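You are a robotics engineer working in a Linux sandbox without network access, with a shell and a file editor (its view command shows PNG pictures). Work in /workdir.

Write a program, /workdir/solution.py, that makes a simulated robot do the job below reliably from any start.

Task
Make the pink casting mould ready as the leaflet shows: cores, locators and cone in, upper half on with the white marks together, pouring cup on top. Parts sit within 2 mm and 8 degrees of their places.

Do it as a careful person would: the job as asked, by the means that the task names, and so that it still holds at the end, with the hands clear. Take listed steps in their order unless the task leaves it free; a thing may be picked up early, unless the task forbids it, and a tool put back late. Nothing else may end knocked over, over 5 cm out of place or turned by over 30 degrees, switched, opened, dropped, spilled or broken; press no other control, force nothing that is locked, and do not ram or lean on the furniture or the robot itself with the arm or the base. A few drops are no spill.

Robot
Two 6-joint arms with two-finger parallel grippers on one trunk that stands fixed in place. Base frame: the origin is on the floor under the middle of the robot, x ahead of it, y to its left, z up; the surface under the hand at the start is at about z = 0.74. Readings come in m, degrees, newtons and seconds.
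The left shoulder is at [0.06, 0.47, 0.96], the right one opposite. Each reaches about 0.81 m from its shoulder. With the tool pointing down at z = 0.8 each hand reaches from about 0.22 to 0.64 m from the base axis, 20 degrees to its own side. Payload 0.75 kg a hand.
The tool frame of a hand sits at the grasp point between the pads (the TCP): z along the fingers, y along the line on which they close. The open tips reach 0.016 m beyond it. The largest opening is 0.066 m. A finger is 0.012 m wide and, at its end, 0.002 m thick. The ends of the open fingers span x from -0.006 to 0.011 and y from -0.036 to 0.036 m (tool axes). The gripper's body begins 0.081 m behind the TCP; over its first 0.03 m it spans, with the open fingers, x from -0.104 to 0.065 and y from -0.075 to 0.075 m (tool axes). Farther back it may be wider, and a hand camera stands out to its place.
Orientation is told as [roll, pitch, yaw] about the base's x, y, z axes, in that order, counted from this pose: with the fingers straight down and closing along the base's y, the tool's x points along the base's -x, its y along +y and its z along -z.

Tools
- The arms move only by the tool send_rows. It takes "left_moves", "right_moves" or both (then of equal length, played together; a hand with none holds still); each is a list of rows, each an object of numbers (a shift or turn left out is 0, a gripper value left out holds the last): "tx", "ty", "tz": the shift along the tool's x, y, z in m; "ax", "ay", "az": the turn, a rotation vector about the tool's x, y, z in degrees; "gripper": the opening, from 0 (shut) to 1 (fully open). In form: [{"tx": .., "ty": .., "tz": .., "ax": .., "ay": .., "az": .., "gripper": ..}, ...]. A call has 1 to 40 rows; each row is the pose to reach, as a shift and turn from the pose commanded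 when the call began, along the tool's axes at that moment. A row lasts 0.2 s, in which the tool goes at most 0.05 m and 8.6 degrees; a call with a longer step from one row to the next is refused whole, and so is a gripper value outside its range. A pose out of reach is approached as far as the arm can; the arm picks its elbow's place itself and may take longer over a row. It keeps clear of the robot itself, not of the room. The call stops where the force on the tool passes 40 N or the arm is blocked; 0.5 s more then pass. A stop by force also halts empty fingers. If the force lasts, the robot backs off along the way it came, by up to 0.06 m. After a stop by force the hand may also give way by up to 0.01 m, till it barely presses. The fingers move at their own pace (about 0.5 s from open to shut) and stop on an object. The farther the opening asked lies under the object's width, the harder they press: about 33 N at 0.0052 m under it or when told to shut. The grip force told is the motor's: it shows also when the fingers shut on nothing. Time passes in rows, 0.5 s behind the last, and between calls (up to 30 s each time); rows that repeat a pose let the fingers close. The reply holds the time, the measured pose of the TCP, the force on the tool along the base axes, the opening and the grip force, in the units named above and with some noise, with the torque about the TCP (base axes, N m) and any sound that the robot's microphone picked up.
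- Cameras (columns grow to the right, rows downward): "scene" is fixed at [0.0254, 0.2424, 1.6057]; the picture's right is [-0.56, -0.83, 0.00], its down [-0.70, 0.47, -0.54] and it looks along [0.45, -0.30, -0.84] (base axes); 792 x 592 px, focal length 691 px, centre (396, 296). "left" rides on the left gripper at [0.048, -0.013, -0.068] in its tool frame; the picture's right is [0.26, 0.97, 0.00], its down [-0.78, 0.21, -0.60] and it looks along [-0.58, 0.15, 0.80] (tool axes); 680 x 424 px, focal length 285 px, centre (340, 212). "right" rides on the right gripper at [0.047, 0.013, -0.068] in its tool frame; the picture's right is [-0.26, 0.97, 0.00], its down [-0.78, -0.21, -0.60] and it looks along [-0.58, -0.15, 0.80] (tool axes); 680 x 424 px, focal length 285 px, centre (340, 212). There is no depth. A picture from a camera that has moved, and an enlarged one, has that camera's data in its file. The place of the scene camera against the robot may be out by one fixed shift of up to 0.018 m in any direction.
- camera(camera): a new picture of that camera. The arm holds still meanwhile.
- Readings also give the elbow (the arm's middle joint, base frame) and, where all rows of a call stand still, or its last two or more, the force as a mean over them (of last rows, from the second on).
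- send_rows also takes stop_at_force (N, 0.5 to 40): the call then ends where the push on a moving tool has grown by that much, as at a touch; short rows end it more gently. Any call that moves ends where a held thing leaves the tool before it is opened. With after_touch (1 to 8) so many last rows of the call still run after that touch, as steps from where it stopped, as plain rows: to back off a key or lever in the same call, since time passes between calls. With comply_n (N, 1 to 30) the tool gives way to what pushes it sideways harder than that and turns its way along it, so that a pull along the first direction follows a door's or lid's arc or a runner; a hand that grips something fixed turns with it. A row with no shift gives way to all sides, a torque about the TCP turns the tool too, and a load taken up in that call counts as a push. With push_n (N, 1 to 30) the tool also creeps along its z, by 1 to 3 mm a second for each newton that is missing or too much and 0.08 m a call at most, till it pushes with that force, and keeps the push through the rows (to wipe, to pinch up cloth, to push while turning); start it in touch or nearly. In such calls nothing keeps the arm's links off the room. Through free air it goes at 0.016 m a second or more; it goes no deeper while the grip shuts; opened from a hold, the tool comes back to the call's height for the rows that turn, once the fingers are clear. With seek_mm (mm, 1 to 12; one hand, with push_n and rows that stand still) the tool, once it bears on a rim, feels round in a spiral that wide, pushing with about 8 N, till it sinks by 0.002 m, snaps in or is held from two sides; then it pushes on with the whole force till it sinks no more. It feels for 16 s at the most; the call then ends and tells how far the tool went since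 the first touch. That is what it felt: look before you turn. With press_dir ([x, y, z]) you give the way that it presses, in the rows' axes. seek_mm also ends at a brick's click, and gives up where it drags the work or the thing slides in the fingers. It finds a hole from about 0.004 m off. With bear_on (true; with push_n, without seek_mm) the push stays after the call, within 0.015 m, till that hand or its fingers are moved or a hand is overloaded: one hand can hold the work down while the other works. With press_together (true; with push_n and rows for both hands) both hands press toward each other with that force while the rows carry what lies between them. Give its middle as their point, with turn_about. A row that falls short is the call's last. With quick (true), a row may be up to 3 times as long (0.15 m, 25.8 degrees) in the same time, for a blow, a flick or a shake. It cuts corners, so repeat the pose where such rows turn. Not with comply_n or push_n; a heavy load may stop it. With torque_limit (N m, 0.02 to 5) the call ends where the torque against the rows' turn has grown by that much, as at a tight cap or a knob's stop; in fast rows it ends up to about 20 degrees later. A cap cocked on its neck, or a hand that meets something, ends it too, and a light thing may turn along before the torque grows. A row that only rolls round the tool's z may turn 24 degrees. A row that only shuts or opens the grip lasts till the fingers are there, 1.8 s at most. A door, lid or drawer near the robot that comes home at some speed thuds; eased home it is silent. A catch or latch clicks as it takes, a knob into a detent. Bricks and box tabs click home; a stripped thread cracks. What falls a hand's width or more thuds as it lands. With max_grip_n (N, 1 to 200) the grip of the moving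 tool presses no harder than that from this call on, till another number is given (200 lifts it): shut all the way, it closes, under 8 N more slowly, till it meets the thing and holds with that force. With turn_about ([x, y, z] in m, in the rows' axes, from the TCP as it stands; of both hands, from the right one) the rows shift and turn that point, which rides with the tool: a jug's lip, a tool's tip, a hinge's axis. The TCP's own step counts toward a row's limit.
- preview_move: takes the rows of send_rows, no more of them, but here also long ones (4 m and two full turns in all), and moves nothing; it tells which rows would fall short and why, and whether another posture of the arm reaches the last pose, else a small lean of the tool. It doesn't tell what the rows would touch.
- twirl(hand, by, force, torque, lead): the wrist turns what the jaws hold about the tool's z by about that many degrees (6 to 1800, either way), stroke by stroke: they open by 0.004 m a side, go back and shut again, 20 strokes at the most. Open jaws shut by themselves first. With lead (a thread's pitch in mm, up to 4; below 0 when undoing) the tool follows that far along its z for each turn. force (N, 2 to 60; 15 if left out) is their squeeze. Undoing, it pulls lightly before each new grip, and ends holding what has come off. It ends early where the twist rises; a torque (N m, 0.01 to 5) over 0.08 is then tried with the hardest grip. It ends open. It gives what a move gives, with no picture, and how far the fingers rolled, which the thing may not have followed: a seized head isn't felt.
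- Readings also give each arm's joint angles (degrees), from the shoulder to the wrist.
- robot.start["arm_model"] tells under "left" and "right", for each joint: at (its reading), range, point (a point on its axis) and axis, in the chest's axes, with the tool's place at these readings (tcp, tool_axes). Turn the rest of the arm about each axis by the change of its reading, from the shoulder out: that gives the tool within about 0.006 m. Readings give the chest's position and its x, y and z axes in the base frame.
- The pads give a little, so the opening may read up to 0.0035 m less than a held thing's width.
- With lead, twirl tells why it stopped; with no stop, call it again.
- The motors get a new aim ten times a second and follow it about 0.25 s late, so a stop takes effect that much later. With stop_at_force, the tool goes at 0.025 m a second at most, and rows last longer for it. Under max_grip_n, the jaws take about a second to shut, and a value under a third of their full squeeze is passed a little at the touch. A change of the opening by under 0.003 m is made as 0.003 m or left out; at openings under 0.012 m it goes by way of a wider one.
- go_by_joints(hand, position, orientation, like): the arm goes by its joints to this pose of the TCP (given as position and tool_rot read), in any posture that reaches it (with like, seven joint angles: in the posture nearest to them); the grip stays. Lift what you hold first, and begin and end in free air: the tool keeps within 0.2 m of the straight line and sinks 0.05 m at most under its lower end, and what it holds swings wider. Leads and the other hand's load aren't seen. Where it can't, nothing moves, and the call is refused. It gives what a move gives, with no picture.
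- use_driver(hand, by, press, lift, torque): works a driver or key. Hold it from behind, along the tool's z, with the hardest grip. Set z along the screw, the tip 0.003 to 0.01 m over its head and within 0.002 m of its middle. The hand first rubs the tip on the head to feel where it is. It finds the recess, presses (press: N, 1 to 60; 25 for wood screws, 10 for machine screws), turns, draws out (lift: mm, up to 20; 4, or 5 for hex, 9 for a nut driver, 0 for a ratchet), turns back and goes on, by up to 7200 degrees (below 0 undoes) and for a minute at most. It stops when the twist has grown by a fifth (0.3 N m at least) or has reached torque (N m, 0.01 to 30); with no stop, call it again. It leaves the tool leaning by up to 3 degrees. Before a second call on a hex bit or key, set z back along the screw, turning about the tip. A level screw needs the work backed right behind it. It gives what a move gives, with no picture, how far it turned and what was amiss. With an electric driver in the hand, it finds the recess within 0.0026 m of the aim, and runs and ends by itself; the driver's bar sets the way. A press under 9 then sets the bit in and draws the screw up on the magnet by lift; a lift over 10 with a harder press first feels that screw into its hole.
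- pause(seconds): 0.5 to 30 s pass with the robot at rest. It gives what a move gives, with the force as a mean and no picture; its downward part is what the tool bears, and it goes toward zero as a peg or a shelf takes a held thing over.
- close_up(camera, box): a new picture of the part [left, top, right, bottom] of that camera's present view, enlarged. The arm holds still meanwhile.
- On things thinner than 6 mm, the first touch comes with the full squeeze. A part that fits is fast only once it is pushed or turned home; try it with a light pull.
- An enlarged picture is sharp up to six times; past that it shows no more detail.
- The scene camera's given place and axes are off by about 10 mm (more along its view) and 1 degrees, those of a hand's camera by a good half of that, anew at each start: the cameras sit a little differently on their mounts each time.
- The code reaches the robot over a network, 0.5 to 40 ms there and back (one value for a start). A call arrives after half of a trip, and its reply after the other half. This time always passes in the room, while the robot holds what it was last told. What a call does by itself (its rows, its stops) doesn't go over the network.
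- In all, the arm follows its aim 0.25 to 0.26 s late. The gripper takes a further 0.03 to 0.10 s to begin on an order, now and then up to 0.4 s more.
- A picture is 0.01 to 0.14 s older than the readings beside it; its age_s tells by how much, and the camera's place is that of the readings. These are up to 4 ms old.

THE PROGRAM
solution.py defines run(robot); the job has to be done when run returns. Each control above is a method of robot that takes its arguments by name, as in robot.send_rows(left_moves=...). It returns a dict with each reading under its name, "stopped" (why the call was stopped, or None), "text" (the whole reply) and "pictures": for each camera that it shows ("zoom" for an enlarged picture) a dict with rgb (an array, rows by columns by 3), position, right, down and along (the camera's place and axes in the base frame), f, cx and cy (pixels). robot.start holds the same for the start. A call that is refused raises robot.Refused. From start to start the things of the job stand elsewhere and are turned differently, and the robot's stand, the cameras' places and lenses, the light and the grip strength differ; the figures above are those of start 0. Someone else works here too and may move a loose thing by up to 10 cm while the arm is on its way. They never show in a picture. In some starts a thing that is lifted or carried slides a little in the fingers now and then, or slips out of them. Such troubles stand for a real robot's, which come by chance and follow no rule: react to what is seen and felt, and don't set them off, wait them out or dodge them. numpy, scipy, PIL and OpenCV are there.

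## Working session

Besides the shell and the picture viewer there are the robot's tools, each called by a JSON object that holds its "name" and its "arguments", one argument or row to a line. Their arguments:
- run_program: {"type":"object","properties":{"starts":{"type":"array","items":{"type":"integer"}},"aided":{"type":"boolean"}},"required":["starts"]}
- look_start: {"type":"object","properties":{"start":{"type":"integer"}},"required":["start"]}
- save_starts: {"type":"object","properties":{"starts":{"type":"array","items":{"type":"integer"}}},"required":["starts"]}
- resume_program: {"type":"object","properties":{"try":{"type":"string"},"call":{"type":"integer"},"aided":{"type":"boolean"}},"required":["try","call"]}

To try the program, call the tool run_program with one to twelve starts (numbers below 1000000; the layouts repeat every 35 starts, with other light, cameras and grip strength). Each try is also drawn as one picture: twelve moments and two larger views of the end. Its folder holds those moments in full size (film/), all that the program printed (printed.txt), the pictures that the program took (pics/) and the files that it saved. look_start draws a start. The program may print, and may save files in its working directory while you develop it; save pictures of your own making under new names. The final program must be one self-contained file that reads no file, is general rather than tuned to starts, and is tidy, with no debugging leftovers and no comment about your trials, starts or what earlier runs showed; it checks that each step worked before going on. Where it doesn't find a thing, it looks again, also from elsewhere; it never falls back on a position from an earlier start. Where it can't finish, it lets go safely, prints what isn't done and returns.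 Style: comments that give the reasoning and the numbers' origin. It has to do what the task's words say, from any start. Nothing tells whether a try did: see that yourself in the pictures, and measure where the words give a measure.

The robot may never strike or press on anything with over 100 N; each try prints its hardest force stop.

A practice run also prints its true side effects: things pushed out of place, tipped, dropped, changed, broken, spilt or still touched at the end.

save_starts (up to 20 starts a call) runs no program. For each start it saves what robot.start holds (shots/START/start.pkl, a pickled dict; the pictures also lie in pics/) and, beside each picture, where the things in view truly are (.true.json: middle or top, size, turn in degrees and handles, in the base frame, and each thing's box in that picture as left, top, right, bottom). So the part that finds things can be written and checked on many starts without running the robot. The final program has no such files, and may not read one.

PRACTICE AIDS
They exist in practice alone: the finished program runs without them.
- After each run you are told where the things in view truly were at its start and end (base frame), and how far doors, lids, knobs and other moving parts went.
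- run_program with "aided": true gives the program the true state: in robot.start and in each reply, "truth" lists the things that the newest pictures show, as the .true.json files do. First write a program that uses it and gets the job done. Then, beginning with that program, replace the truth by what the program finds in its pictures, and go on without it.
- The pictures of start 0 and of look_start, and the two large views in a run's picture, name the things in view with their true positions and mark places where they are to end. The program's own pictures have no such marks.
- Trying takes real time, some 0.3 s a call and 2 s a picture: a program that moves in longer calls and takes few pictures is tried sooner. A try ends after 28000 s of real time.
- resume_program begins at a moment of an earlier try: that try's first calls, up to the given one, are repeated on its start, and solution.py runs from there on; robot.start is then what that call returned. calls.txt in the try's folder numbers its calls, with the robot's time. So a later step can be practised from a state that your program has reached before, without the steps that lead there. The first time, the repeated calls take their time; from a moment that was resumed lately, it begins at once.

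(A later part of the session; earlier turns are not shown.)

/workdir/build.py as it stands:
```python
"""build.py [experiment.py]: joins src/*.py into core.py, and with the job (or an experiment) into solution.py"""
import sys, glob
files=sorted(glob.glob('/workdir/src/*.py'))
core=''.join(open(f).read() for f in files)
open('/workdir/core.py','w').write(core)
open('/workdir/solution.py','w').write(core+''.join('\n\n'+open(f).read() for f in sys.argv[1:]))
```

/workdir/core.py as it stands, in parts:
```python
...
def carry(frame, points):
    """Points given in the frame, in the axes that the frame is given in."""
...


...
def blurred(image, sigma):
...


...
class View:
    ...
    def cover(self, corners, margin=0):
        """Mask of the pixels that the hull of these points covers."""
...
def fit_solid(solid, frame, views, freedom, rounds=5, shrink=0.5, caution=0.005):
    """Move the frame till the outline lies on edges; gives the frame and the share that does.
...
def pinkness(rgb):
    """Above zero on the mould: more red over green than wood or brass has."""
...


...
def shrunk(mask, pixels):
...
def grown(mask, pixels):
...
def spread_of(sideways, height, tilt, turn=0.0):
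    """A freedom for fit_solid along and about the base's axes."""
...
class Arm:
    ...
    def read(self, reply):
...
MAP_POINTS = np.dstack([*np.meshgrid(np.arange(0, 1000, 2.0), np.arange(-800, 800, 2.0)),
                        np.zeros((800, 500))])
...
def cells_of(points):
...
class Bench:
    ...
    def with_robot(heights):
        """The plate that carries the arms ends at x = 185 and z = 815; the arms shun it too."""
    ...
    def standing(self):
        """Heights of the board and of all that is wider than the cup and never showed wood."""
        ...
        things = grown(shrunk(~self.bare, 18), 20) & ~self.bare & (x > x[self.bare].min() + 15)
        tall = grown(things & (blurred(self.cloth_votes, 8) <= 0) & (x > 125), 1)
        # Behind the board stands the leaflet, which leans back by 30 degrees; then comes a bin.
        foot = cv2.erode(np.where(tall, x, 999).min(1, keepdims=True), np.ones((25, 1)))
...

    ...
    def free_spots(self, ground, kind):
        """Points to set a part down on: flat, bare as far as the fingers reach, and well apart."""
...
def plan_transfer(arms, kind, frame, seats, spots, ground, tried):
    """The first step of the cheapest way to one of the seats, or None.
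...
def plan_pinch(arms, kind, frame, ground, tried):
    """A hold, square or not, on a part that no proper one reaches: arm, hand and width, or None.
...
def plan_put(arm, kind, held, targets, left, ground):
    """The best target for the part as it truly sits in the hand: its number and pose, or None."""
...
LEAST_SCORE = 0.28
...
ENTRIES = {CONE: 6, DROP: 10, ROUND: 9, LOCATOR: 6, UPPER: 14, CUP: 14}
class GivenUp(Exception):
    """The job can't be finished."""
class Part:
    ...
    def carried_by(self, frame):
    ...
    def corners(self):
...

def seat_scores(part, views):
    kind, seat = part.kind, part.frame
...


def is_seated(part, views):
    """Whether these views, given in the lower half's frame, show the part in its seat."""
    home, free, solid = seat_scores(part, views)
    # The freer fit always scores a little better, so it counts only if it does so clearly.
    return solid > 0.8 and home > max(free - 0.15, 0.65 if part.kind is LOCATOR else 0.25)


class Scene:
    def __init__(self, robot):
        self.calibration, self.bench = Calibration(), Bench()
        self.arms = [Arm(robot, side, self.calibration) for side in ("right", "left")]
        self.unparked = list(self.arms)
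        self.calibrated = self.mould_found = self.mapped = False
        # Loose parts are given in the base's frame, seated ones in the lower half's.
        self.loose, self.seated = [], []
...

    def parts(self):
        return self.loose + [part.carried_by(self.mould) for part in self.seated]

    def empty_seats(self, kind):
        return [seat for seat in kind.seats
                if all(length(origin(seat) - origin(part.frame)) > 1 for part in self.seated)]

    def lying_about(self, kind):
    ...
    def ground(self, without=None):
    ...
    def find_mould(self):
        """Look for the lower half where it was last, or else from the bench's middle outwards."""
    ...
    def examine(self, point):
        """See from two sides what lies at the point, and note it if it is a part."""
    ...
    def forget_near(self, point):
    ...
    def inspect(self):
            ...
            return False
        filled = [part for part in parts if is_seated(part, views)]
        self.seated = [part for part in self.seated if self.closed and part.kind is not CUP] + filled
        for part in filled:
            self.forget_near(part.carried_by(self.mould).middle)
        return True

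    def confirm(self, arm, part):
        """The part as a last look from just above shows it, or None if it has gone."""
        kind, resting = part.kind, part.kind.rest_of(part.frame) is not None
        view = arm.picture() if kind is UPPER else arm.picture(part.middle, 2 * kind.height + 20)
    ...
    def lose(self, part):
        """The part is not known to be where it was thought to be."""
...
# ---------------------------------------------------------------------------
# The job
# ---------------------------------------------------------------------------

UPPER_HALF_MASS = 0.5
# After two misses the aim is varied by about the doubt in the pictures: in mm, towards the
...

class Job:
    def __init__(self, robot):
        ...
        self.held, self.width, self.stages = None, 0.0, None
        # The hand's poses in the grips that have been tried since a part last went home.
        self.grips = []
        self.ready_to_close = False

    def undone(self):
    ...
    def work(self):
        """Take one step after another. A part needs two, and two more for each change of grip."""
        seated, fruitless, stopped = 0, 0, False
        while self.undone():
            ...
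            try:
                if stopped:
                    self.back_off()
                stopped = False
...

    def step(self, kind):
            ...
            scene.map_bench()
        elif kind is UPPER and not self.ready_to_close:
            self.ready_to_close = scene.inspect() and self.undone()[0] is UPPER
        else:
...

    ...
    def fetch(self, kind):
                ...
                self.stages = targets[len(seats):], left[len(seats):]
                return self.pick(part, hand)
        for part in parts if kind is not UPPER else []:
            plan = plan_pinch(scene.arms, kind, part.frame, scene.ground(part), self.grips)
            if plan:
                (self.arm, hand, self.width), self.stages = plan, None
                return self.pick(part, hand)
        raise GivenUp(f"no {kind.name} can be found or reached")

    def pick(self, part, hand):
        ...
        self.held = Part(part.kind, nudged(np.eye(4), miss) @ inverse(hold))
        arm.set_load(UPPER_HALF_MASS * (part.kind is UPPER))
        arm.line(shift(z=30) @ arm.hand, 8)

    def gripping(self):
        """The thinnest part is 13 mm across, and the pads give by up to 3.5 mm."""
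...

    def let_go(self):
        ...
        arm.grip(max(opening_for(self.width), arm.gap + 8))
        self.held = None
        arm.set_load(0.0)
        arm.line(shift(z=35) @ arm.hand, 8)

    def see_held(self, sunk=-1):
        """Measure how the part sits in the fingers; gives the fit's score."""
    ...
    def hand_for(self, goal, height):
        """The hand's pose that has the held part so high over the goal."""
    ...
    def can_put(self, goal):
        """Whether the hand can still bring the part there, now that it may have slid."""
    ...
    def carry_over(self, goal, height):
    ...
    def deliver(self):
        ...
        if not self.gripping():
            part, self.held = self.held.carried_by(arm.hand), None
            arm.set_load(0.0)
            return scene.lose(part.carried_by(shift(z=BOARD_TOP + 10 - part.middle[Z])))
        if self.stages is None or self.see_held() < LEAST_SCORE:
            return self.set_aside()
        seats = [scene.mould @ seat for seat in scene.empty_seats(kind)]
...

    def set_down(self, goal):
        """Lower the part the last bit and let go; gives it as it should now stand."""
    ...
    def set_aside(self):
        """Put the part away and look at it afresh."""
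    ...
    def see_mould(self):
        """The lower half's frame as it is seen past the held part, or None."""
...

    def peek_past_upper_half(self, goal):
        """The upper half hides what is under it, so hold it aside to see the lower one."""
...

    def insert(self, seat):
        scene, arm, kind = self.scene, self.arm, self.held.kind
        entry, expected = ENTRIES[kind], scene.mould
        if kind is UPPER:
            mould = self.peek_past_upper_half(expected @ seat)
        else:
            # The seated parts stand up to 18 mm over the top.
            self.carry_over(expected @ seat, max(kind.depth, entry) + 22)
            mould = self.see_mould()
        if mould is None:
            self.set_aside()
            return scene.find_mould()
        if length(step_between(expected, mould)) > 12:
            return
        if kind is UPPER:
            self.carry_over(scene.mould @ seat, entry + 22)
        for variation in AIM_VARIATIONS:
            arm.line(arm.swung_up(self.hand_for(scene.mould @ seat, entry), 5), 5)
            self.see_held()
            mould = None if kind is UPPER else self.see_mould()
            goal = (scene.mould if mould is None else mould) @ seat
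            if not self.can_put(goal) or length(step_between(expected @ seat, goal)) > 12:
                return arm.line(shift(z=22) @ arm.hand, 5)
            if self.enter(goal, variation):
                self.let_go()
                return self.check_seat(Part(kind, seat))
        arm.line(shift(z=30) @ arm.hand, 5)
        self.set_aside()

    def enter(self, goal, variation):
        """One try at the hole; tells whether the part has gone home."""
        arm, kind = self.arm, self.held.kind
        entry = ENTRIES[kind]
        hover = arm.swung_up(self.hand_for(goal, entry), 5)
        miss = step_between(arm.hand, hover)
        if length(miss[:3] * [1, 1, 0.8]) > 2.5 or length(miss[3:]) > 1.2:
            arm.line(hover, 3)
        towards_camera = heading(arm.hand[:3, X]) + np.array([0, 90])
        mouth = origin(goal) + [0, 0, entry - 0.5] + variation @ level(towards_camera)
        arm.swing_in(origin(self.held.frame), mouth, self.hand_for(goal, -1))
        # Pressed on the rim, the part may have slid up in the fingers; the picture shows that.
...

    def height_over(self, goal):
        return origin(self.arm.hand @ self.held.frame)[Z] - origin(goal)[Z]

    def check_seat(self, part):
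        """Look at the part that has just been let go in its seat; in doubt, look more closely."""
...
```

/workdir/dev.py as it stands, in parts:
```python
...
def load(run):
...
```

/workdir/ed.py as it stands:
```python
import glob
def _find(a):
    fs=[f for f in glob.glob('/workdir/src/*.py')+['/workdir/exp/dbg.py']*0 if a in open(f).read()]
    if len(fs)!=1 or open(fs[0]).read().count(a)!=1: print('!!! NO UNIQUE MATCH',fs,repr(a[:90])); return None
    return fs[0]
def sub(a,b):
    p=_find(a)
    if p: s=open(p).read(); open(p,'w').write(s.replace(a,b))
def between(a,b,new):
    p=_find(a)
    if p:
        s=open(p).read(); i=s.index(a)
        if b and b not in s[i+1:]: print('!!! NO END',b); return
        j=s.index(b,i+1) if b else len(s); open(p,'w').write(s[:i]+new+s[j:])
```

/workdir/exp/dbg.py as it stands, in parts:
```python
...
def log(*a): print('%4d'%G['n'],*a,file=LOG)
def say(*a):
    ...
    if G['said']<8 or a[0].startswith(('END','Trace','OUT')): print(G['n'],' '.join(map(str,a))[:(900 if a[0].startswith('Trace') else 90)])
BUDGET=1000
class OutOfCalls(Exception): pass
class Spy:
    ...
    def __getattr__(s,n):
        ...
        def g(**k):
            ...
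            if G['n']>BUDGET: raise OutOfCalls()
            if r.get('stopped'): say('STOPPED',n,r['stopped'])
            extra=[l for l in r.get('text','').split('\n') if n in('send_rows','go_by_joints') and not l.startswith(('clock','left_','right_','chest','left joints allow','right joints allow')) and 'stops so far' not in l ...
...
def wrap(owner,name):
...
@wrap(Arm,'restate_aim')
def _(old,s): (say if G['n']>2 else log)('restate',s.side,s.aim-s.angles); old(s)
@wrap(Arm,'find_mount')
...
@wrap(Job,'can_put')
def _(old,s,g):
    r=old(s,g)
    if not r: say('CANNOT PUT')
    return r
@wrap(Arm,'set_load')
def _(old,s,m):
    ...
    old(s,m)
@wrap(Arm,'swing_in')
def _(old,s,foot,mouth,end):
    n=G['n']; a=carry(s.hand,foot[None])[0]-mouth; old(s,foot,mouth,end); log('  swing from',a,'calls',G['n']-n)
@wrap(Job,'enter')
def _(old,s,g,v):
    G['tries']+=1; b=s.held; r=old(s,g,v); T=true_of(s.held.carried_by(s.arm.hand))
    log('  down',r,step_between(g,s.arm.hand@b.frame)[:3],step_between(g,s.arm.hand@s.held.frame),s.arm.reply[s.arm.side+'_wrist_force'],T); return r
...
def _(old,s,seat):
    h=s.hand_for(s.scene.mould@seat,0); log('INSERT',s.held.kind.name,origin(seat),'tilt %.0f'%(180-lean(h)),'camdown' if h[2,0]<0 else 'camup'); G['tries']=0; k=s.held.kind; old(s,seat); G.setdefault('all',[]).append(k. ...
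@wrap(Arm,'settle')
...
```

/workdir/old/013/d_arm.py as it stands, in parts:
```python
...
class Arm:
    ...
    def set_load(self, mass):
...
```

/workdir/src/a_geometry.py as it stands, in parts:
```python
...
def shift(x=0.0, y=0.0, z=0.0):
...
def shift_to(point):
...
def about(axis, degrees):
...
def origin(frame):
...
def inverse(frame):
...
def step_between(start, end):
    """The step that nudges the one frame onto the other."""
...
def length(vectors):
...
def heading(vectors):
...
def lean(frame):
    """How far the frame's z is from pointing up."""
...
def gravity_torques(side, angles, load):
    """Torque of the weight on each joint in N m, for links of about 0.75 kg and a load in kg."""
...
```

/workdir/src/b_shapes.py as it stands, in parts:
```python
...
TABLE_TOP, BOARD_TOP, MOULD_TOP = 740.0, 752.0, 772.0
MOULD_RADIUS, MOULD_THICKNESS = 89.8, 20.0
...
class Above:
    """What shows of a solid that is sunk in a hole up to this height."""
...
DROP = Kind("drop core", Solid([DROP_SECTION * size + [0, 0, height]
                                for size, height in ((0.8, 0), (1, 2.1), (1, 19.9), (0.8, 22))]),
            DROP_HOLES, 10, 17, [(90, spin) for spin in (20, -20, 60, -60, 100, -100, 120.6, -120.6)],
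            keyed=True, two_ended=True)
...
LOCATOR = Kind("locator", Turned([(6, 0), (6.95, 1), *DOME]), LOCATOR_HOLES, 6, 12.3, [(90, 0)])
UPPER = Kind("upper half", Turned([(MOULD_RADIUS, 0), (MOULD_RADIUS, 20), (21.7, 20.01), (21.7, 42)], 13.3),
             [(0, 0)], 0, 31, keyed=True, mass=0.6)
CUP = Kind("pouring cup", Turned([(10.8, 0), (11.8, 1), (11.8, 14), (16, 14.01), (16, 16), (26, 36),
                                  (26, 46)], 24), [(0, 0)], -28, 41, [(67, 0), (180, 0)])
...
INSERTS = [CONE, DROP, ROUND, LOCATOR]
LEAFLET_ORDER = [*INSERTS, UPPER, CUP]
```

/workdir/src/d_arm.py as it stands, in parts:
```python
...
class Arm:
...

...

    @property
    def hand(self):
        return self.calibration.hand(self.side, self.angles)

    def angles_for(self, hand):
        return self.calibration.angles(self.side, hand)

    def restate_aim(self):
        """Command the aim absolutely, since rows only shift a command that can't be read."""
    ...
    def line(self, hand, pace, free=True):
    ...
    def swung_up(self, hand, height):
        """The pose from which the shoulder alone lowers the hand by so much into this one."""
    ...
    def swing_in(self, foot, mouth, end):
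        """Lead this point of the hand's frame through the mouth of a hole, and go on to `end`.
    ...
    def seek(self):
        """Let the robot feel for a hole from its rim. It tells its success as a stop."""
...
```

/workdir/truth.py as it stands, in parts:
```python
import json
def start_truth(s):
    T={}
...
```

```bash
cd /workdir && cat > /tmp/e2.py <<'E'
from ed import *
between('''UPPER_HALF_MASS = 0.5''','''class Job:''','')
sub('''# The job
# ---------------------------------------------------------------------------

class Job''','''# The job
# ---------------------------------------------------------------------------

class Job''')
sub('''        elif kind is UPPER and not self.ready_to_close:
''','''        elif scene.covered:
            self.fetch(UPPER)
        elif kind is UPPER and not self.ready_to_close:
''')
sub('''                return self.pick(part, hand)
        raise GivenUp(f"no {kind.name} can be found or reached")
''','''                return self.pick(part, hand)
        if not parts:
            raise GivenUp(f"no {kind.name} can be found")
        # What can't be reached in any way has most likely been misjudged.
        scene.lose(parts[0])
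''')
sub('''        arm.set_load(UPPER_HALF_MASS * (part.kind is UPPER))
        arm.line(shift(z=30) @ arm.hand, 8)
''','''        arm.load = part.kind.mass
        self.lift()

    def lift(self):
        """A heavy part goes up to its full height at once, as the arm may be too weak for that
        farther out. If it doesn't rise, it is let go rather than dragged along."""
        arm, foot = self.arm, self.held.carried_by(self.arm.hand).corners[:, Z].min()
        up = shift(z=max(MOULD_TOP + 42 - foot if arm.load else 0, 30)) @ arm.hand
        for _ in range(3):
            arm.line(up, 8)
            if origin(up)[Z] - origin(arm.hand)[Z] < 10:
                return
        self.scene.lose(self.set_down(shift(z=foot) @ self.grounded()))
''')
sub('''        self.held = None
        arm.set_load(0.0)
''','''        self.held, arm.load = None, 0.0
''')
sub('''            part, self.held = self.held.carried_by(arm.hand), None
            arm.set_load(0.0)
''','''            part, self.held, arm.load = self.held.carried_by(arm.hand), None, 0.0
''')
sub('''        if self.stages is None or self.see_held() < LEAST_SCORE:
''','''        too_soon = kind is UPPER and not self.ready_to_close
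        if too_soon or self.stages is None or self.see_held() < LEAST_SCORE:
''')
between('''    def peek_past_upper_half(self''','''    def height_over(self''','''    def insert(self, seat):
        scene, arm, kind = self.scene, self.arm, self.held.kind
        entry, expected = ENTRIES[kind], scene.mould
        # The seated parts stand up to 18 mm over the top.
        self.carry_over(expected @ seat, max(kind.depth, entry) + 22)
        # The upper half hides the lower one; it goes by the look that was taken just before.
        if kind is not UPPER and self.see_mould() is None:
            self.set_aside()
            return scene.find_mould()
        if length(step_between(expected, scene.mould)) > 12:
            return
        for _ in range(2 if kind is UPPER else 4):
            arm.line(arm.swung_up(self.hand_for(scene.mould @ seat, entry), 5), 5)
            self.see_held()
            mould = None if kind is UPPER else self.see_mould()
            goal = (scene.mould if mould is None else mould) @ seat
            if not self.can_put(goal) or length(step_between(expected @ seat, goal)) > 12:
                return arm.line(shift(z=22) @ arm.hand, 5)
            if self.enter(goal):
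                break
        else:
            if kind is not UPPER:
                arm.line(shift(z=30) @ arm.hand, 5)
                return self.set_aside()
        self.ready_to_close = False
        self.let_go()
        self.check_seat(Part(kind, seat))

    def enter(self, goal):
        """One try at the hole; tells whether the part has gone home."""
        arm, kind = self.arm, self.held.kind
        entry = ENTRIES[kind]
        hover = arm.swung_up(self.hand_for(goal, entry), 5)
        miss = step_between(arm.hand, hover)
        if length(miss[:3] * [1, 1, 0.8]) > 2.5 or length(miss[3:]) > 1.2:
            arm.line(hover, 3)
        arm.swing_in(origin(self.held.frame), origin(goal) + [0, 0, entry - 0.5], self.hand_for(goal, -1))
        # The chamfers are 2.3 mm high at most; a part that has got past them is in its hole.
        if self.height_over(goal) > entry - 2.5:
            arm.seek()
        # There it may jam if the hand pulls sideways; a fresh push from where it is frees it.
        if 1.5 < self.height_over(goal) < entry - 2:
            arm.line(shift(z=-1.5 - self.height_over(goal)) @ arm.hand, 2.5, free=False)
        # Pressed on the rim, the part may have slid up in the fingers; the picture shows that.
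        felt = self.height_over(goal)
        self.see_held(entry if kind is not UPPER else -1)
        return max(felt, self.height_over(goal)) < min(entry / 2, 4)

''')
# scene
sub('''    def parts(self):
        return self.loose +''','''    @property
    def covered(self):
        """Whether the upper half lies on the lower one without being in its seat."""
        return any(length((part.middle - origin(self.mould))[:2]) < 2 * MOULD_RADIUS - 10
                   for part in self.lying_about(UPPER))

    def parts(self):
        return self.loose +''')
sub('''        filled = [part for part in parts if is_seated(part, views)]
        self.seated = [part for part in self.seated if self.closed and part.kind is not CUP] + filled
        for part in filled:
            self.forget_near(part.carried_by(self.mould).middle)
        return True
''','''        filled = [part for part in parts if is_seated(part, views)]
        doubtful = [part for part in parts if part not in filled and not self.is_empty(part.frame)]
        self.seated = [part for part in self.seated if self.closed and part.kind is not CUP] + filled
        for part in filled:
            self.forget_near(part.carried_by(self.mould).middle)
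        for part in doubtful:
            self.examine(part.carried_by(self.mould).middle)
        return True
''')
sub('''    def empty_seats(self, kind):
        return [seat for seat in kind.seats
                if all(length(origin(seat) - origin(part.frame)) > 1 for part in self.seated)]
''','''    def is_empty(self, seat):
        return all(length(origin(seat) - origin(part.frame)) > 1 for part in self.seated)

    def empty_seats(self, kind):
        return [seat for seat in kind.seats if self.is_empty(seat)]
''')
between('''def seat_scores(part, views):''','''class Scene:''','''def is_seated(part, views):
    """Whether these views, given in the lower half's frame, show the part in its seat."""
    kind, seat = part.kind, part.frame
    top = part.corners[kind.solid.corners[:, Z] > kind.height - 2]
    tones = [pinkness(blurred(view.rgb, 0.7))[view.cover(top) & view.free > 0] for view in views]
    filled = min([(tone < 0).mean() for tone in tones if len(tone)], default=0) > 0.8
    solid = Above(kind.solid, ENTRIES[kind] + 1)
    _, home = fit_solid(solid, seat, views, spread_of(0.25, 0.3, 1, kind.keyed), 4, 0.6, 0.01)
    _, free = fit_solid(solid, shift(z=3) @ seat, views, spread_of(1, 3, 4, 3 * kind.keyed), 6, 0.6)
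    # The freer fit always scores a little better, so it counts only if it does so clearly.
    return filled and home > max(free - 0.15, 0.65 if kind is LOCATOR else 0.25)


''')
E
./py /tmp/e2.py
cat > /tmp/e3.py <<'E'
from ed import *
between('''    def lift(self):''','''    def gripping(self):''','''    def lift(self, frame):
        """Lift the part from this pose. A heavy one goes up to its full height at once, as the
        arm may be too weak for that farther out; if it doesn't rise, it isn't dragged along."""
        arm = self.arm
        up = shift(z=max(MOULD_TOP + 42 - origin(frame)[Z] if arm.load else 0, 30)) @ arm.hand
        for _ in range(3):
            arm.line(up, 8)
            if origin(up)[Z] - origin(arm.hand)[Z] < 10:
                return
        self.scene.lose(self.set_down(frame))

''')
sub("        self.lift()\n","        self.lift(seen.frame)\n")
E
./py /tmp/e3.py; python build.py
cat > exp/s7.py <<'E'
from dev import *
import sys
state,fixed,bare,board,loose=pickle.load(open('runs/013_start7/scene.pkl','rb'))
KN={k.name:k for k in LEAFLET_ORDER}
class R: pass
R.start=pickle.load(open('shots/7/start.pkl','rb'))
s=Scene(R); s.calibration.state=state; s.bench.fixed=fixed.astype(np.float32); s.bench.bare=np.unpackbits(bare).reshape(800,500)>0; s.bench.board=board; s.mould_found=True
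s.loose=[Part(KN[n],f) for n,f in loose]
print(origin(board),origin(s.mould))
for p in s.loose: print(p.kind.name,p.middle,lean(p.frame),p.frame[2,:3])
p=[p for p in s.loose if p.kind is DROP and lean(p.frame)>45][0]; print(p.frame)
g=s.ground(p)
im=cv2.applyColorMap(((g.heights-735)*2.5).clip(0,255).astype(np.uint8),cv2.COLORMAP_TURBO); cv2.circle(im,tuple(cells_of(p.middle).tolist()),3,(255,255,255),1)
cv2.imwrite('v/m.png',cv2.resize(im[200:650,50:420],None,fx=2,fy=2,interpolation=cv2.INTER_NEAREST))
seats=[s.mould@x for x in DROP.seats]; spots=s.bench.free_spots(s.ground(),DROP)
print(plan_transfer(s.arms,DROP,p.frame,seats,spots,g,[])is not None,plan_pinch(s.arms,DROP,p.frame,g,[]))
E
./py exp/s7.py
```

```text
[454. -75. 752.] [454.45 -74.77 772.  ]
upper half [ 433.78 -304.01  773.01] 1.7075472925031877e-06 [0. 0. 1.]
drop core [ 587.15 -127.19  751.  ] 0.0 [0. 0. 1.]
locator [587.56 -91.24 749.97] 1.4787793334710982e-06 [0. 0. 1.]
locator [411.82  78.72 761.97] 0.0 [0. 0. 1.]
locator [410.54 207.45 761.97] 0.0 [0. 0. 1.]
round core [312.34 153.47 746.98] 90.0 [-0.99  0.13  0.  ]
drop core [320.34 105.84 751.  ] 0.0 [ 0. -0.  1.]
drop core [375.94  60.76 763.  ] 0.0 [-0.  0.  1.]
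cone [318.09  -6.54 752.  ] 0.0 [ 0. -0.  1.]
round core [478.19 239.3  763.  ] 0.0 [ 0. -0.  1.]
pouring cup [527.05 204.8  775.01] 1.4787793334710982e-06 [-0. -0.  1.]
drop core [588.67 250.75 746.16] 90.0 [-0.49 -0.87  0.  ]
round core [445.3  100.51 763.  ] 0.0 [0. 0. 1.]
round core [479.66  59.83 763.  ] 1.2074182697257333e-06 [0. 0. 1.]
[[  0.84  -0.48   0.25 585.9 ]
 [ -0.22   0.12   0.97 240.11]
 [ -0.49  -0.87   0.   746.16]
 [  0.     0.     0.     1.  ]]
False None
```

View /workdir/v/m.png

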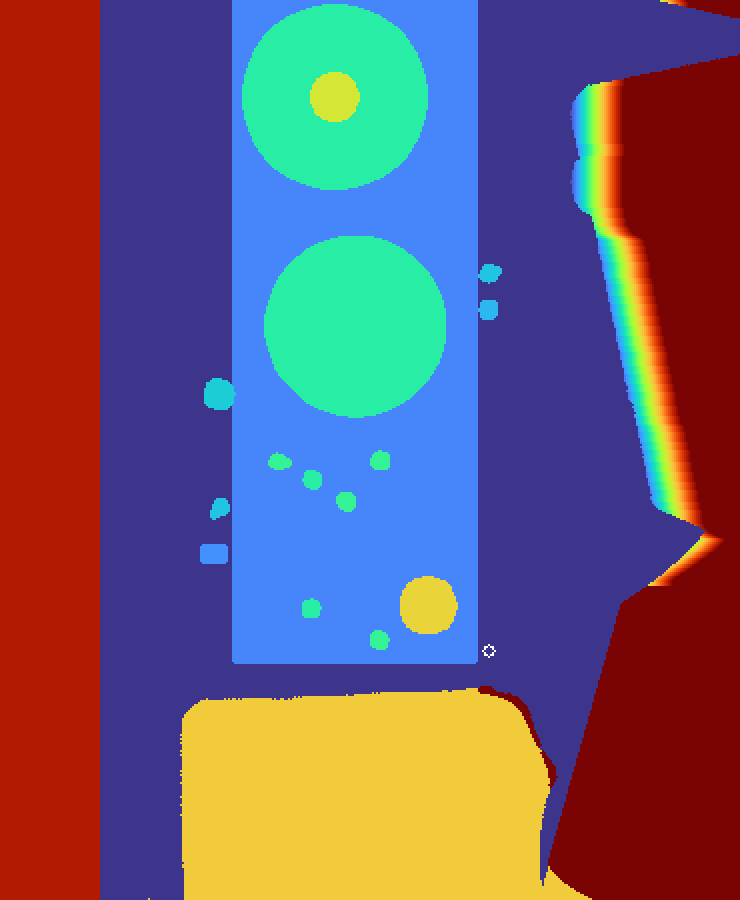

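{"name": "look_start", "arguments": {
  "start": 7
}}

```text
clock: 0.0
left_position: [0.3691, 0.1966, 0.997]
left_tool_rot: [0.5, 0.4, -0.1]
left_wrist_force: [-0.3, 0.3, -0.3]
left_ft_torque: [0.02, 0.03, 0.01]
left_finger_gap: 0.0659
left_gripper_force: 0.1
left_joint angles: [41.5, 11.6, 0.0, 87.1, -0.1, 82.1, 41.4]
left_elbow: [0.1491, 0.3909, 1.242]
right_position: [0.3487, -0.0602, 1.0294]
right_tool_rot: [-0.7, 0.5, 0.1]
right_wrist_force: [0.4, -0.4, -1.2]
right_ft_torque: [0.0, 0.02, -0.01]
right_finger_gap: 0.0659
right_gripper_force: 0.0
right_joint angles: [54.8, 31.6, 0.0, 49.9, 0.0, 99.4, 54.7]
right_elbow: [0.18, -0.3001, 1.1841]
chest position: [0.0001, -0.0, 0.9602]
chest axes: [[1.0, -0.0002, 0.0], [0.0002, 1.0, 0.0], [0.0, 0.0, 1.0]]
pictures: runs/016_start7/pics/000_scene.png, runs/016_start7/pics/000_right.png, runs/016_start7/pics/000_left.png
```

View /workdir/runs/016_start7/pics/000_scene.png

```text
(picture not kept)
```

```bash
cd /workdir && cat > /tmp/e4.py <<'E'
from ed import *
sub('''        tall = grown(things & (blurred(self.cloth_votes, 8) <= 0) & (x > 125), 1)
''','''        # The rim of a cloth may lack votes, but nothing tall is that thin.
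        tall = grown(shrunk(things & (blurred(self.cloth_votes, 8) <= 0) & (x > 125), 9), 14) & things
''')
sub('''        # What can't be reached in any way has most likely been misjudged.
        scene.lose(parts[0])
''','''        # If there is no way to reach a part, most likely it or the bench has been misjudged.
        scene.mapped = False
        self.patience -= 6
''')
between('''        seated, fruitless, stopped = 0, 0, False''','''            try:
                if stopped''','''        seated, stopped = -1, False
        while self.undone():
            if len(self.scene.seated) > seated:
                seated, self.patience, self.grips = len(self.scene.seated), 30, []
            self.patience -= 1
            if self.patience < 0:
                raise GivenUp("too many tries have failed")
''')
sub('''        # The hand's poses in the grips that have been tried since a part last went home.
        self.grips = []
''','''        # Since a part last went home: the hand's poses in the grips tried, and the steps left.
        self.grips, self.patience = [], 0
''')
E
./py /tmp/e4.py; python build.py; cat t4.py; cat t3.py | head -50
```

```text
from dev import *
import sys
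class R: pass
def scene_of(run):
    f=f'/tmp/scene_{run}.pkl'
    r=R(); r.start=pickle.load(open('shots/0/start.pkl','rb')); S=Scene(r); S.mould_found=True
    if not os.path.exists(f):
        D,cal,V=final_views(run,'sm'); S.calibration.state=cal.state; S.bench.take_in(V,cal.mould())
        KN={'drop core':DROP,'round core':ROUND,'domed locator':LOCATOR,'spreader cone':CONE,'upper mould half':UPPER,'pouring cup':CUP}
        off=origin(cal.mould())-np.array([t for t in D['things'] if t['name']=='lower mould half'][0]['centre'])*1000; off[2]=0; P=[]
        RR=[r for r in D['rec'] if 'thing' in r]
        for a,b in zip(RR[::2],RR[1::2]):
            t=a['thing']; k=KN.get(t['name'])
            if k is None: continue
            c=np.array(t['centre'])*1000+off
            if t.get('tilt',0)<5 or k is UPPER: p=Part(k,shift_to(c-k.middle)@about(Z,t['yaw']-90.))
            else:
                V=[view_of(a),view_of(b)]; Q=[Patch(v,c) for v in V]; kk,fr,sc=recognise([q for q in Q if q.area],c); p=Part(k,fr).settled()
            P=[q for q in P if length((q.middle-p.middle)[:2])>5]+[p]
        pickle.dump((cal.state,S.bench,[(p.kind.name,p.frame) for p in P]),open(f,'wb'))
    S.calibration.state,S.bench,P=pickle.load(open(f,'rb')); S.bench.fixed=S.bench.with_robot(S.bench.standing())
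    S.loose=[Part([k for k in LEAFLET_ORDER if k.name==n][0],fr) for n,fr in P]
    return S
def chain(S,part,verbose=True):
    kind=part.kind; s=kind.name[:2]+':'
    for step in range(5):
        t0=time.time(); seats=[S.mould@x for x in S.empty_seats(kind)]
        spots=[] if kind is UPPER else S.bench.free_spots(S.ground())
        plan=plan_transfer(S.arms,kind,part.frame,seats,spots,S.ground(part))
        if not plan:
            g=S.ground(part); pin=plan_pinch(S.arms,kind,part.frame,g)
            if pin:
                P=hand_points(opening_for(pin[2])); W=carry(pin[1],P); room=W[:,2]-g.at(W); tips=P[:,2]>-20
                S.loose.remove(part); S.seated.append(Part(kind,S.empty_seats(kind)[0]))
                return s+' PINCH[%s %.0f askew %.0f w %.0f room %.1f %.1f]'%(pin[0].side,180-lean(pin[1]),90-angle_between(pin[1][:3,1],part.frame[:3,2]),pin[2],room[tips].min(),room[~tips].min())
            return s+' NOPLAN[lean %.0f head %.0f %s takes %s puts %s]'%(lean(part.frame),heading(part.frame[:3,2]),part.middle.round(),[int(np.isfinite(hold_costs(a,kind,variants(kind,part.frame),g)).sum()) for a in S.arms],[np.isfinite(hold_costs(a,kind,np.array(seats),g)).sum(1).tolist() for a in S.arms])
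        arm,hand,w,f,targets,left=plan; S.loose.remove(part); held=inverse(hand)@f; arm.gap=w
        put=plan_put(arm,kind,held,targets,left,S.ground())
        if put is None: return s+' NOPUT'
        s+='%s%.0f/%.0f'%(arm.side[0],180-lean(hand),180-lean(put[1]@inverse(held)))+('(%.0f,%.1fs)'%(lean(f),time.time()-t0) if put[0]>=len(seats) else '')
        if put[0]<len(seats): S.seated.append(Part(kind,inverse(S.mould)@put[1])); return s
        part=Part(kind,put[1]); S.loose.append(part)
    return s+' LOOP'
if __name__=='__main__':
    for run in RUNS:
        S=scene_of(run); out=[]
        for kind in LEAFLET_ORDER:
            for part in S.lying_about(kind)[::-1][:len(kind.seats)]: out.append(chain(S,part))
        print(run,' '.join(out),flush=True)
"""offline planner test on recorded benches with random part poses"""
from dev import *
import sys
class R: pass
rng=np.random.default_rng(1)
for run in RUNS[:int(sys.argv[1])]:
    D,cal,V=final_views(run,'sm'); r=R(); r.start=pickle.load(open('shots/0/start.pkl','rb'))
    S=Scene(r); S.calibration.state=cal.state; S.mould_found=True; S.bench.take_in(V,cal.mould())
    off=origin(cal.mould())-np.array([t for t in D['things'] if t['name']=='lower mould half'][0]['centre'])*1000; off[2]=0
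    KN={'drop core':DROP,'round core':ROUND,'domed locator':LOCATOR,'spreader cone':CONE,'upper mould half':UPPER,'pouring cup':CUP}
    for t in D['things']:
        if t['name'] not in KN: continue
        k=KN[t['name']]; c=np.array(t['centre'])*1000+off
        if any(length((p.middle-c)[:2])<5 for p in S.loose): continue
        z=752 if abs(c[0]-origin(S.bench.board)[0])<120 else 740
        rest=min(k.rests,key=lambda r:abs(r[0]-t['tilt'])+rng.uniform()*.1)
        if k is DROP and rng.uniform()<.3: rest=k.rests[rng.integers(1,9)]
        S.loose.append(Part(k,k.resting(np.r_[c[:2],z],t['yaw']-90. if rest[0]==0 else rng.uniform(0,360),*rest)))
    out=[]
    for kind in LEAFLET_ORDER:
        for part in S.lying_about(kind)[:len(kind.seats)]:
            s=kind.name[:2]+':'
            for step in range(5):
                t0=time.time(); seats=[S.mould@x for x in S.empty_seats(kind)]
                spots=[] if kind is UPPER else S.bench.free_spots(S.ground())
                plan=plan_transfer(S.arms,kind,part.frame,seats,spots,S.ground(part))
                if not plan: s+=' NOPLAN %.0f %s'%(lean(part.frame),part.middle); break
                arm,hand,w,f,targets,left=plan; S.loose.remove(part); held=inverse(hand)@f
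                put=plan_put(arm,kind,held,targets,left,S.ground())
                if put is None: s+=' NOPUT'; break
                s+='%s%.0f/%.0f'%(arm.side[0],180-lean(hand),180-lean(put[1]@inverse(held)))+('(%.0f,%.1fs)'%(lean(f),time.time()-t0) if put[0]>=len(seats) else '')+('y%.0f'%heading(-inverse(held)[:3,0]) if kind is UPPER else '')
                if put[0]<len(seats): S.seated.append(Part(kind,inverse(S.mould)@put[1])); break
                part=Part(kind,put[1]); S.loose.append(part)
            out.append(s)
    print(run,' '.join(out),flush=True)
```

```bash
cd /workdir && cat > exp/up2.py <<'E'
from dev import *
from truth import start_truth
class R: pass
R.start=pickle.load(open('shots/0/start.pkl','rb'))
for st in range(35):
    T=start_truth(st); get=lambda n:[t for t in T if t['name']==n]
    if not(get('lower mould half') and get('upper mould half') and get('mould board')): print(st,'unseen'); continue
    lo,up,bo=get('lower mould half')[0],get('upper mould half')[0],get('mould board')[0]
    s=Scene(R); s.mould_found=True; s.calibration.state[28:]=[lo['centre'][0]*1000,lo['centre'][1]*1000,lo['yaw']-90]
    s.bench.board=shift(bo['centre'][0]*1000,bo['centre'][1]*1000,752); x=MAP_POINTS[...,0]-bo['centre'][0]*1000; y=MAP_POINTS[...,1]-bo['centre'][1]*1000
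    s.bench.bare=(x>-250)&(x<230)&(abs(y)<360); s.bench.cloth_votes[abs(y)>360]=1; s.bench.fixed=s.bench.with_robot(s.bench.standing())
    s.seated=[Part(k,x) for k in INSERTS for x in k.seats]
    p=Part(UPPER,shift(up['centre'][0]*1000,up['centre'][1]*1000,752)@about(Z,up['yaw']-90.)); out=''
    s.loose=[Part(CUP,shift_to(np.array(t['centre'])*1000-[0,0,23])) for t in get('pouring cup')[:1]]; cup=s.loose[:]
    for k in range(3):
        s.loose=cup+[p]
        plan=plan_transfer(s.arms,UPPER,p.frame,[s.mould],s.bench.free_spots(s.ground(),UPPER),s.ground(p),[])
        if not plan: out+='NOPLAN'; break
        arm,hand,w,f,targets,left=plan; s.loose=cup; arm.gap=w; held=inverse(hand)@f
        put=plan_put(arm,UPPER,held,targets,left,s.ground()); h2=put[1]@inverse(held)
        tq=lambda h:gravity_torques(arm.side,arm.angles_for(h),.6)[1]
        out+=' | %s tilt %.0f %s holdyaw %.0f pick tq %.1f (up %.1f) put tq %.1f at %s'%(arm.side,180-lean(hand),'camdown' if hand[2,0]<0 else 'camup',heading(-inverse(held)[:3,0]),tq(hand),tq(shift(z=60)@hand),tq(h2),origin(put[1])[:2].round())
        if put[0]==0: break
        p=Part(UPPER,put[1])
    print(st,origin(s.mould)[:2].round(),(np.array(up['centre'])*1000)[:2],out,flush=True)
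E
./py exp/up2.py
```

```text
0 [460. -73.] [ 515. -301.]  | right tilt 20 camup holdyaw 20 pick tq 10.3 (up 10.2) put tq 10.7 at [460. -73.]
1 unseen
2 [410. -73.] [ 410. -298.]  | right tilt 10 camup holdyaw 20 pick tq 7.5 (up 7.2) put tq 10.4 at [410. -73.]
3 [410.  27.] [ 378. -193.]  | right tilt 35 camup holdyaw 30 pick tq 8.8 (up 8.6) put tq 11.1 at [410.  27.]
4 [410.  27.] [ 393. -214.]  | right tilt 30 camup holdyaw 30 pick tq 8.4 (up 8.2) put tq 11.3 at [410.  27.]
5 [410. -23.] [ 333. -259.]  | right tilt 25 camup holdyaw 30 pick tq 8.2 (up 8.0) put tq 10.6 at [410. -23.]
6 [410. -23.] [ 478. -232.]  | right tilt 25 camup holdyaw 20 pick tq 8.8 (up 8.5) put tq 10.7 at [410. -23.]
7 [460. -73.] [ 440. -302.]  | right tilt 20 camup holdyaw 30 pick tq 7.6 (up 7.3) put tq 10.6 at [460. -73.]
8 [410. -73.] [ 410. -298.]  | right tilt 10 camup holdyaw 20 pick tq 7.5 (up 7.2) put tq 10.4 at [410. -73.]
9 [460. -73.] [ 504. -298.]  | right tilt 25 camup holdyaw 20 pick tq 10.3 (up 10.2) put tq 10.5 at [460. -73.]
10 [410. -23.] [ 436. -255.]  | right tilt 25 camup holdyaw 30 pick tq 10.1 (up 10.0) put tq 10.6 at [410. -23.]
11 [460. -73.] [ 534. -314.]  | right tilt 5 camup holdyaw 20 pick tq 10.6 (up 10.4) put tq 11.3 at [460. -73.]
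12 [451. -30.] [ 449. -255.]  | right tilt 30 camup holdyaw 30 pick tq 8.1 (up 7.8) put tq 10.8 at [451. -30.]
13 [381. -63.] [ 410. -298.]  | right tilt 10 camup holdyaw 10 pick tq 7.4 (up 7.1) put tq 10.3 at [381. -63.]
14 unseen
15 [410. -23.] [ 320. -258.]  | right tilt 25 camup holdyaw 30 pick tq 8.1 (up 7.9) put tq 10.6 at [410. -23.]
16 [510. -73.] [ 511. -326.]  | right tilt 15 camup holdyaw 20 pick tq 10.5 (up 10.4) put tq 11.7 at [510. -73.]
17 [460. -73.] [ 466. -273.]  | right tilt 25 camup holdyaw 30 pick tq 9.3 (up 9.1) put tq 10.4 at [460. -73.]
18 [395. -56.] [ 425. -286.]  | right tilt 10 camup holdyaw -10 pick tq 8.7 (up 8.5) put tq 10.5 at [395. -56.]
19 [460. -73.] [ 514. -287.]  | right tilt 25 camup holdyaw 20 pick tq 8.9 (up 8.7) put tq 10.5 at [460. -73.]
20 [460. -23.] [ 486. -271.]  | right tilt 15 camup holdyaw 30 pick tq 10.4 (up 10.3) put tq 11.6 at [460. -23.]
21 [410. -73.] [ 410. -298.]  | right tilt 10 camup holdyaw 20 pick tq 7.5 (up 7.2) put tq 10.4 at [410. -73.]
22 [460. -73.] [ 422. -307.]  | right tilt 25 camup holdyaw 30 pick tq 8.6 (up 8.3) put tq 10.4 at [460. -73.]
23 unseen
24 [460. -73.] [ 521. -297.]  | right tilt 25 camup holdyaw 30 pick tq 10.2 (up 10.1) put tq 10.4 at [460. -73.]
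25 [410. -73.] [ 445. -285.]  | right tilt 10 camup holdyaw 20 pick tq 8.8 (up 8.6) put tq 10.4 at [410. -73.]
26 [410. -73.] [ 410. -298.]  | right tilt 10 camup holdyaw 20 pick tq 7.5 (up 7.2) put tq 10.4 at [410. -73.]
27 [410. -23.] [ 445. -251.]  | right tilt 25 camup holdyaw 30 pick tq 10.3 (up 10.2) put tq 10.6 at [410. -23.]
28 [458. -75.] [ 511. -301.]  | right tilt 10 camup holdyaw 20 pick tq 10.4 (up 10.3) put tq 11.0 at [458. -75.]
29 unseen
30 [410. -23.] [ 410. -248.]  | right tilt 25 camup holdyaw 30 pick tq 7.5 (up 7.2) put tq 10.6 at [410. -23.]
31 [324. -16.] [ 461. -264.]  | right tilt 10 camup holdyaw 10 pick tq 8.7 (up 8.5) put tq 10.4 at [324. -16.]
32 [460. -73.] [ 509. -322.]  | right tilt 25 camup holdyaw 30 pick tq 8.6 (up 8.3) put tq 10.4 at [460. -73.]
33 [460. -23.] [ 493. -262.]  | right tilt 30 camup holdyaw 90 pick tq 10.5 (up 10.4) put tq 11.4 at [460. -23.]
34 [410. -23.] [ 455. -228.]  | right tilt 25 camup holdyaw 30 pick tq 9.7 (up 9.5) put tq 10.6 at [410. -23.]
```

```bash
cd /workdir && python - <<'E'
p='exp/dbg.py'; s=open(p).read()
i=s.index("@wrap(Arm,'set_load')"); j=s.index("@wrap(Arm,'swing_in')")
s=s[:i]+'''@wrap(Arm,'seek')
def _(old,s):
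    a=s.hand; t=s.reply['clock']; G['seeking']=1; G['tries']+=.1; old(s); G['seeking']=0; log('  seek',step_between(a,s.hand),'dt %.0f'%(s.reply['clock']-t))
@wrap(Job,'lift')
def _(old,s,f):
    a=s.arm.hand; n=G['n']; tq=gravity_torques(s.arm.side,s.arm.angles,s.arm.load)[1]; old(s,f)
    if s.arm.load or G['n']-n>1: log('  lift tq %.1f'%tq,step_between(a,s.arm.hand),G['n']-n)
@wrap(Job,'carry_over')
def _(old,s,g,h):
    old(s,g,h); log('  carried',step_between(s.hand_for(g,h),s.arm.hand),'tq %.1f'%gravity_torques(s.arm.side,s.arm.angles,s.arm.load)[1])
'''+s[j:]
s=s.replace("old(s,foot,mouth,end); log('  swing from',a,'calls',G['n']-n)","old(s,foot,mouth,end); log('  swing from',a,'calls',G['n']-n,'to',carry(s.hand,foot[None])[0]-carry(end,foot[None])[0]-[0,0,1])")
s=s.replace("def _(old,s,g,v):\n    G['tries']+=1; b=s.held; r=old(s,g,v)","def _(old,s,g):\n    G['tries']+=1; b=s.held; r=old(s,g)")
s=s.replace("k.name[0]+str(G['tries'])","k.name[0]+'%g'%G['tries']")
s=s.replace("if r.get('stopped'): say(","if r.get('stopped'): (log if 'seek_mm' in k else say)(")
s=s.replace("(say if G['n']>2 else log)('restate'","(say if G['n']>2 and not G.get('seeking') else log)('restate'")
s=s.replace("BUDGET=1000","BUDGET=1100")
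open(p,'w').write(s)
E
python build.py exp/dbg.py && python -m pyflakes core.py 2>/dev/null; python -c "import solution"; rm -rf runs/0{09,10,11,12,13,14,15}_*/pics; df -h /workdir | tail -1
```

```text
/dev/vda        252G  2.3G   79G   3% /
```

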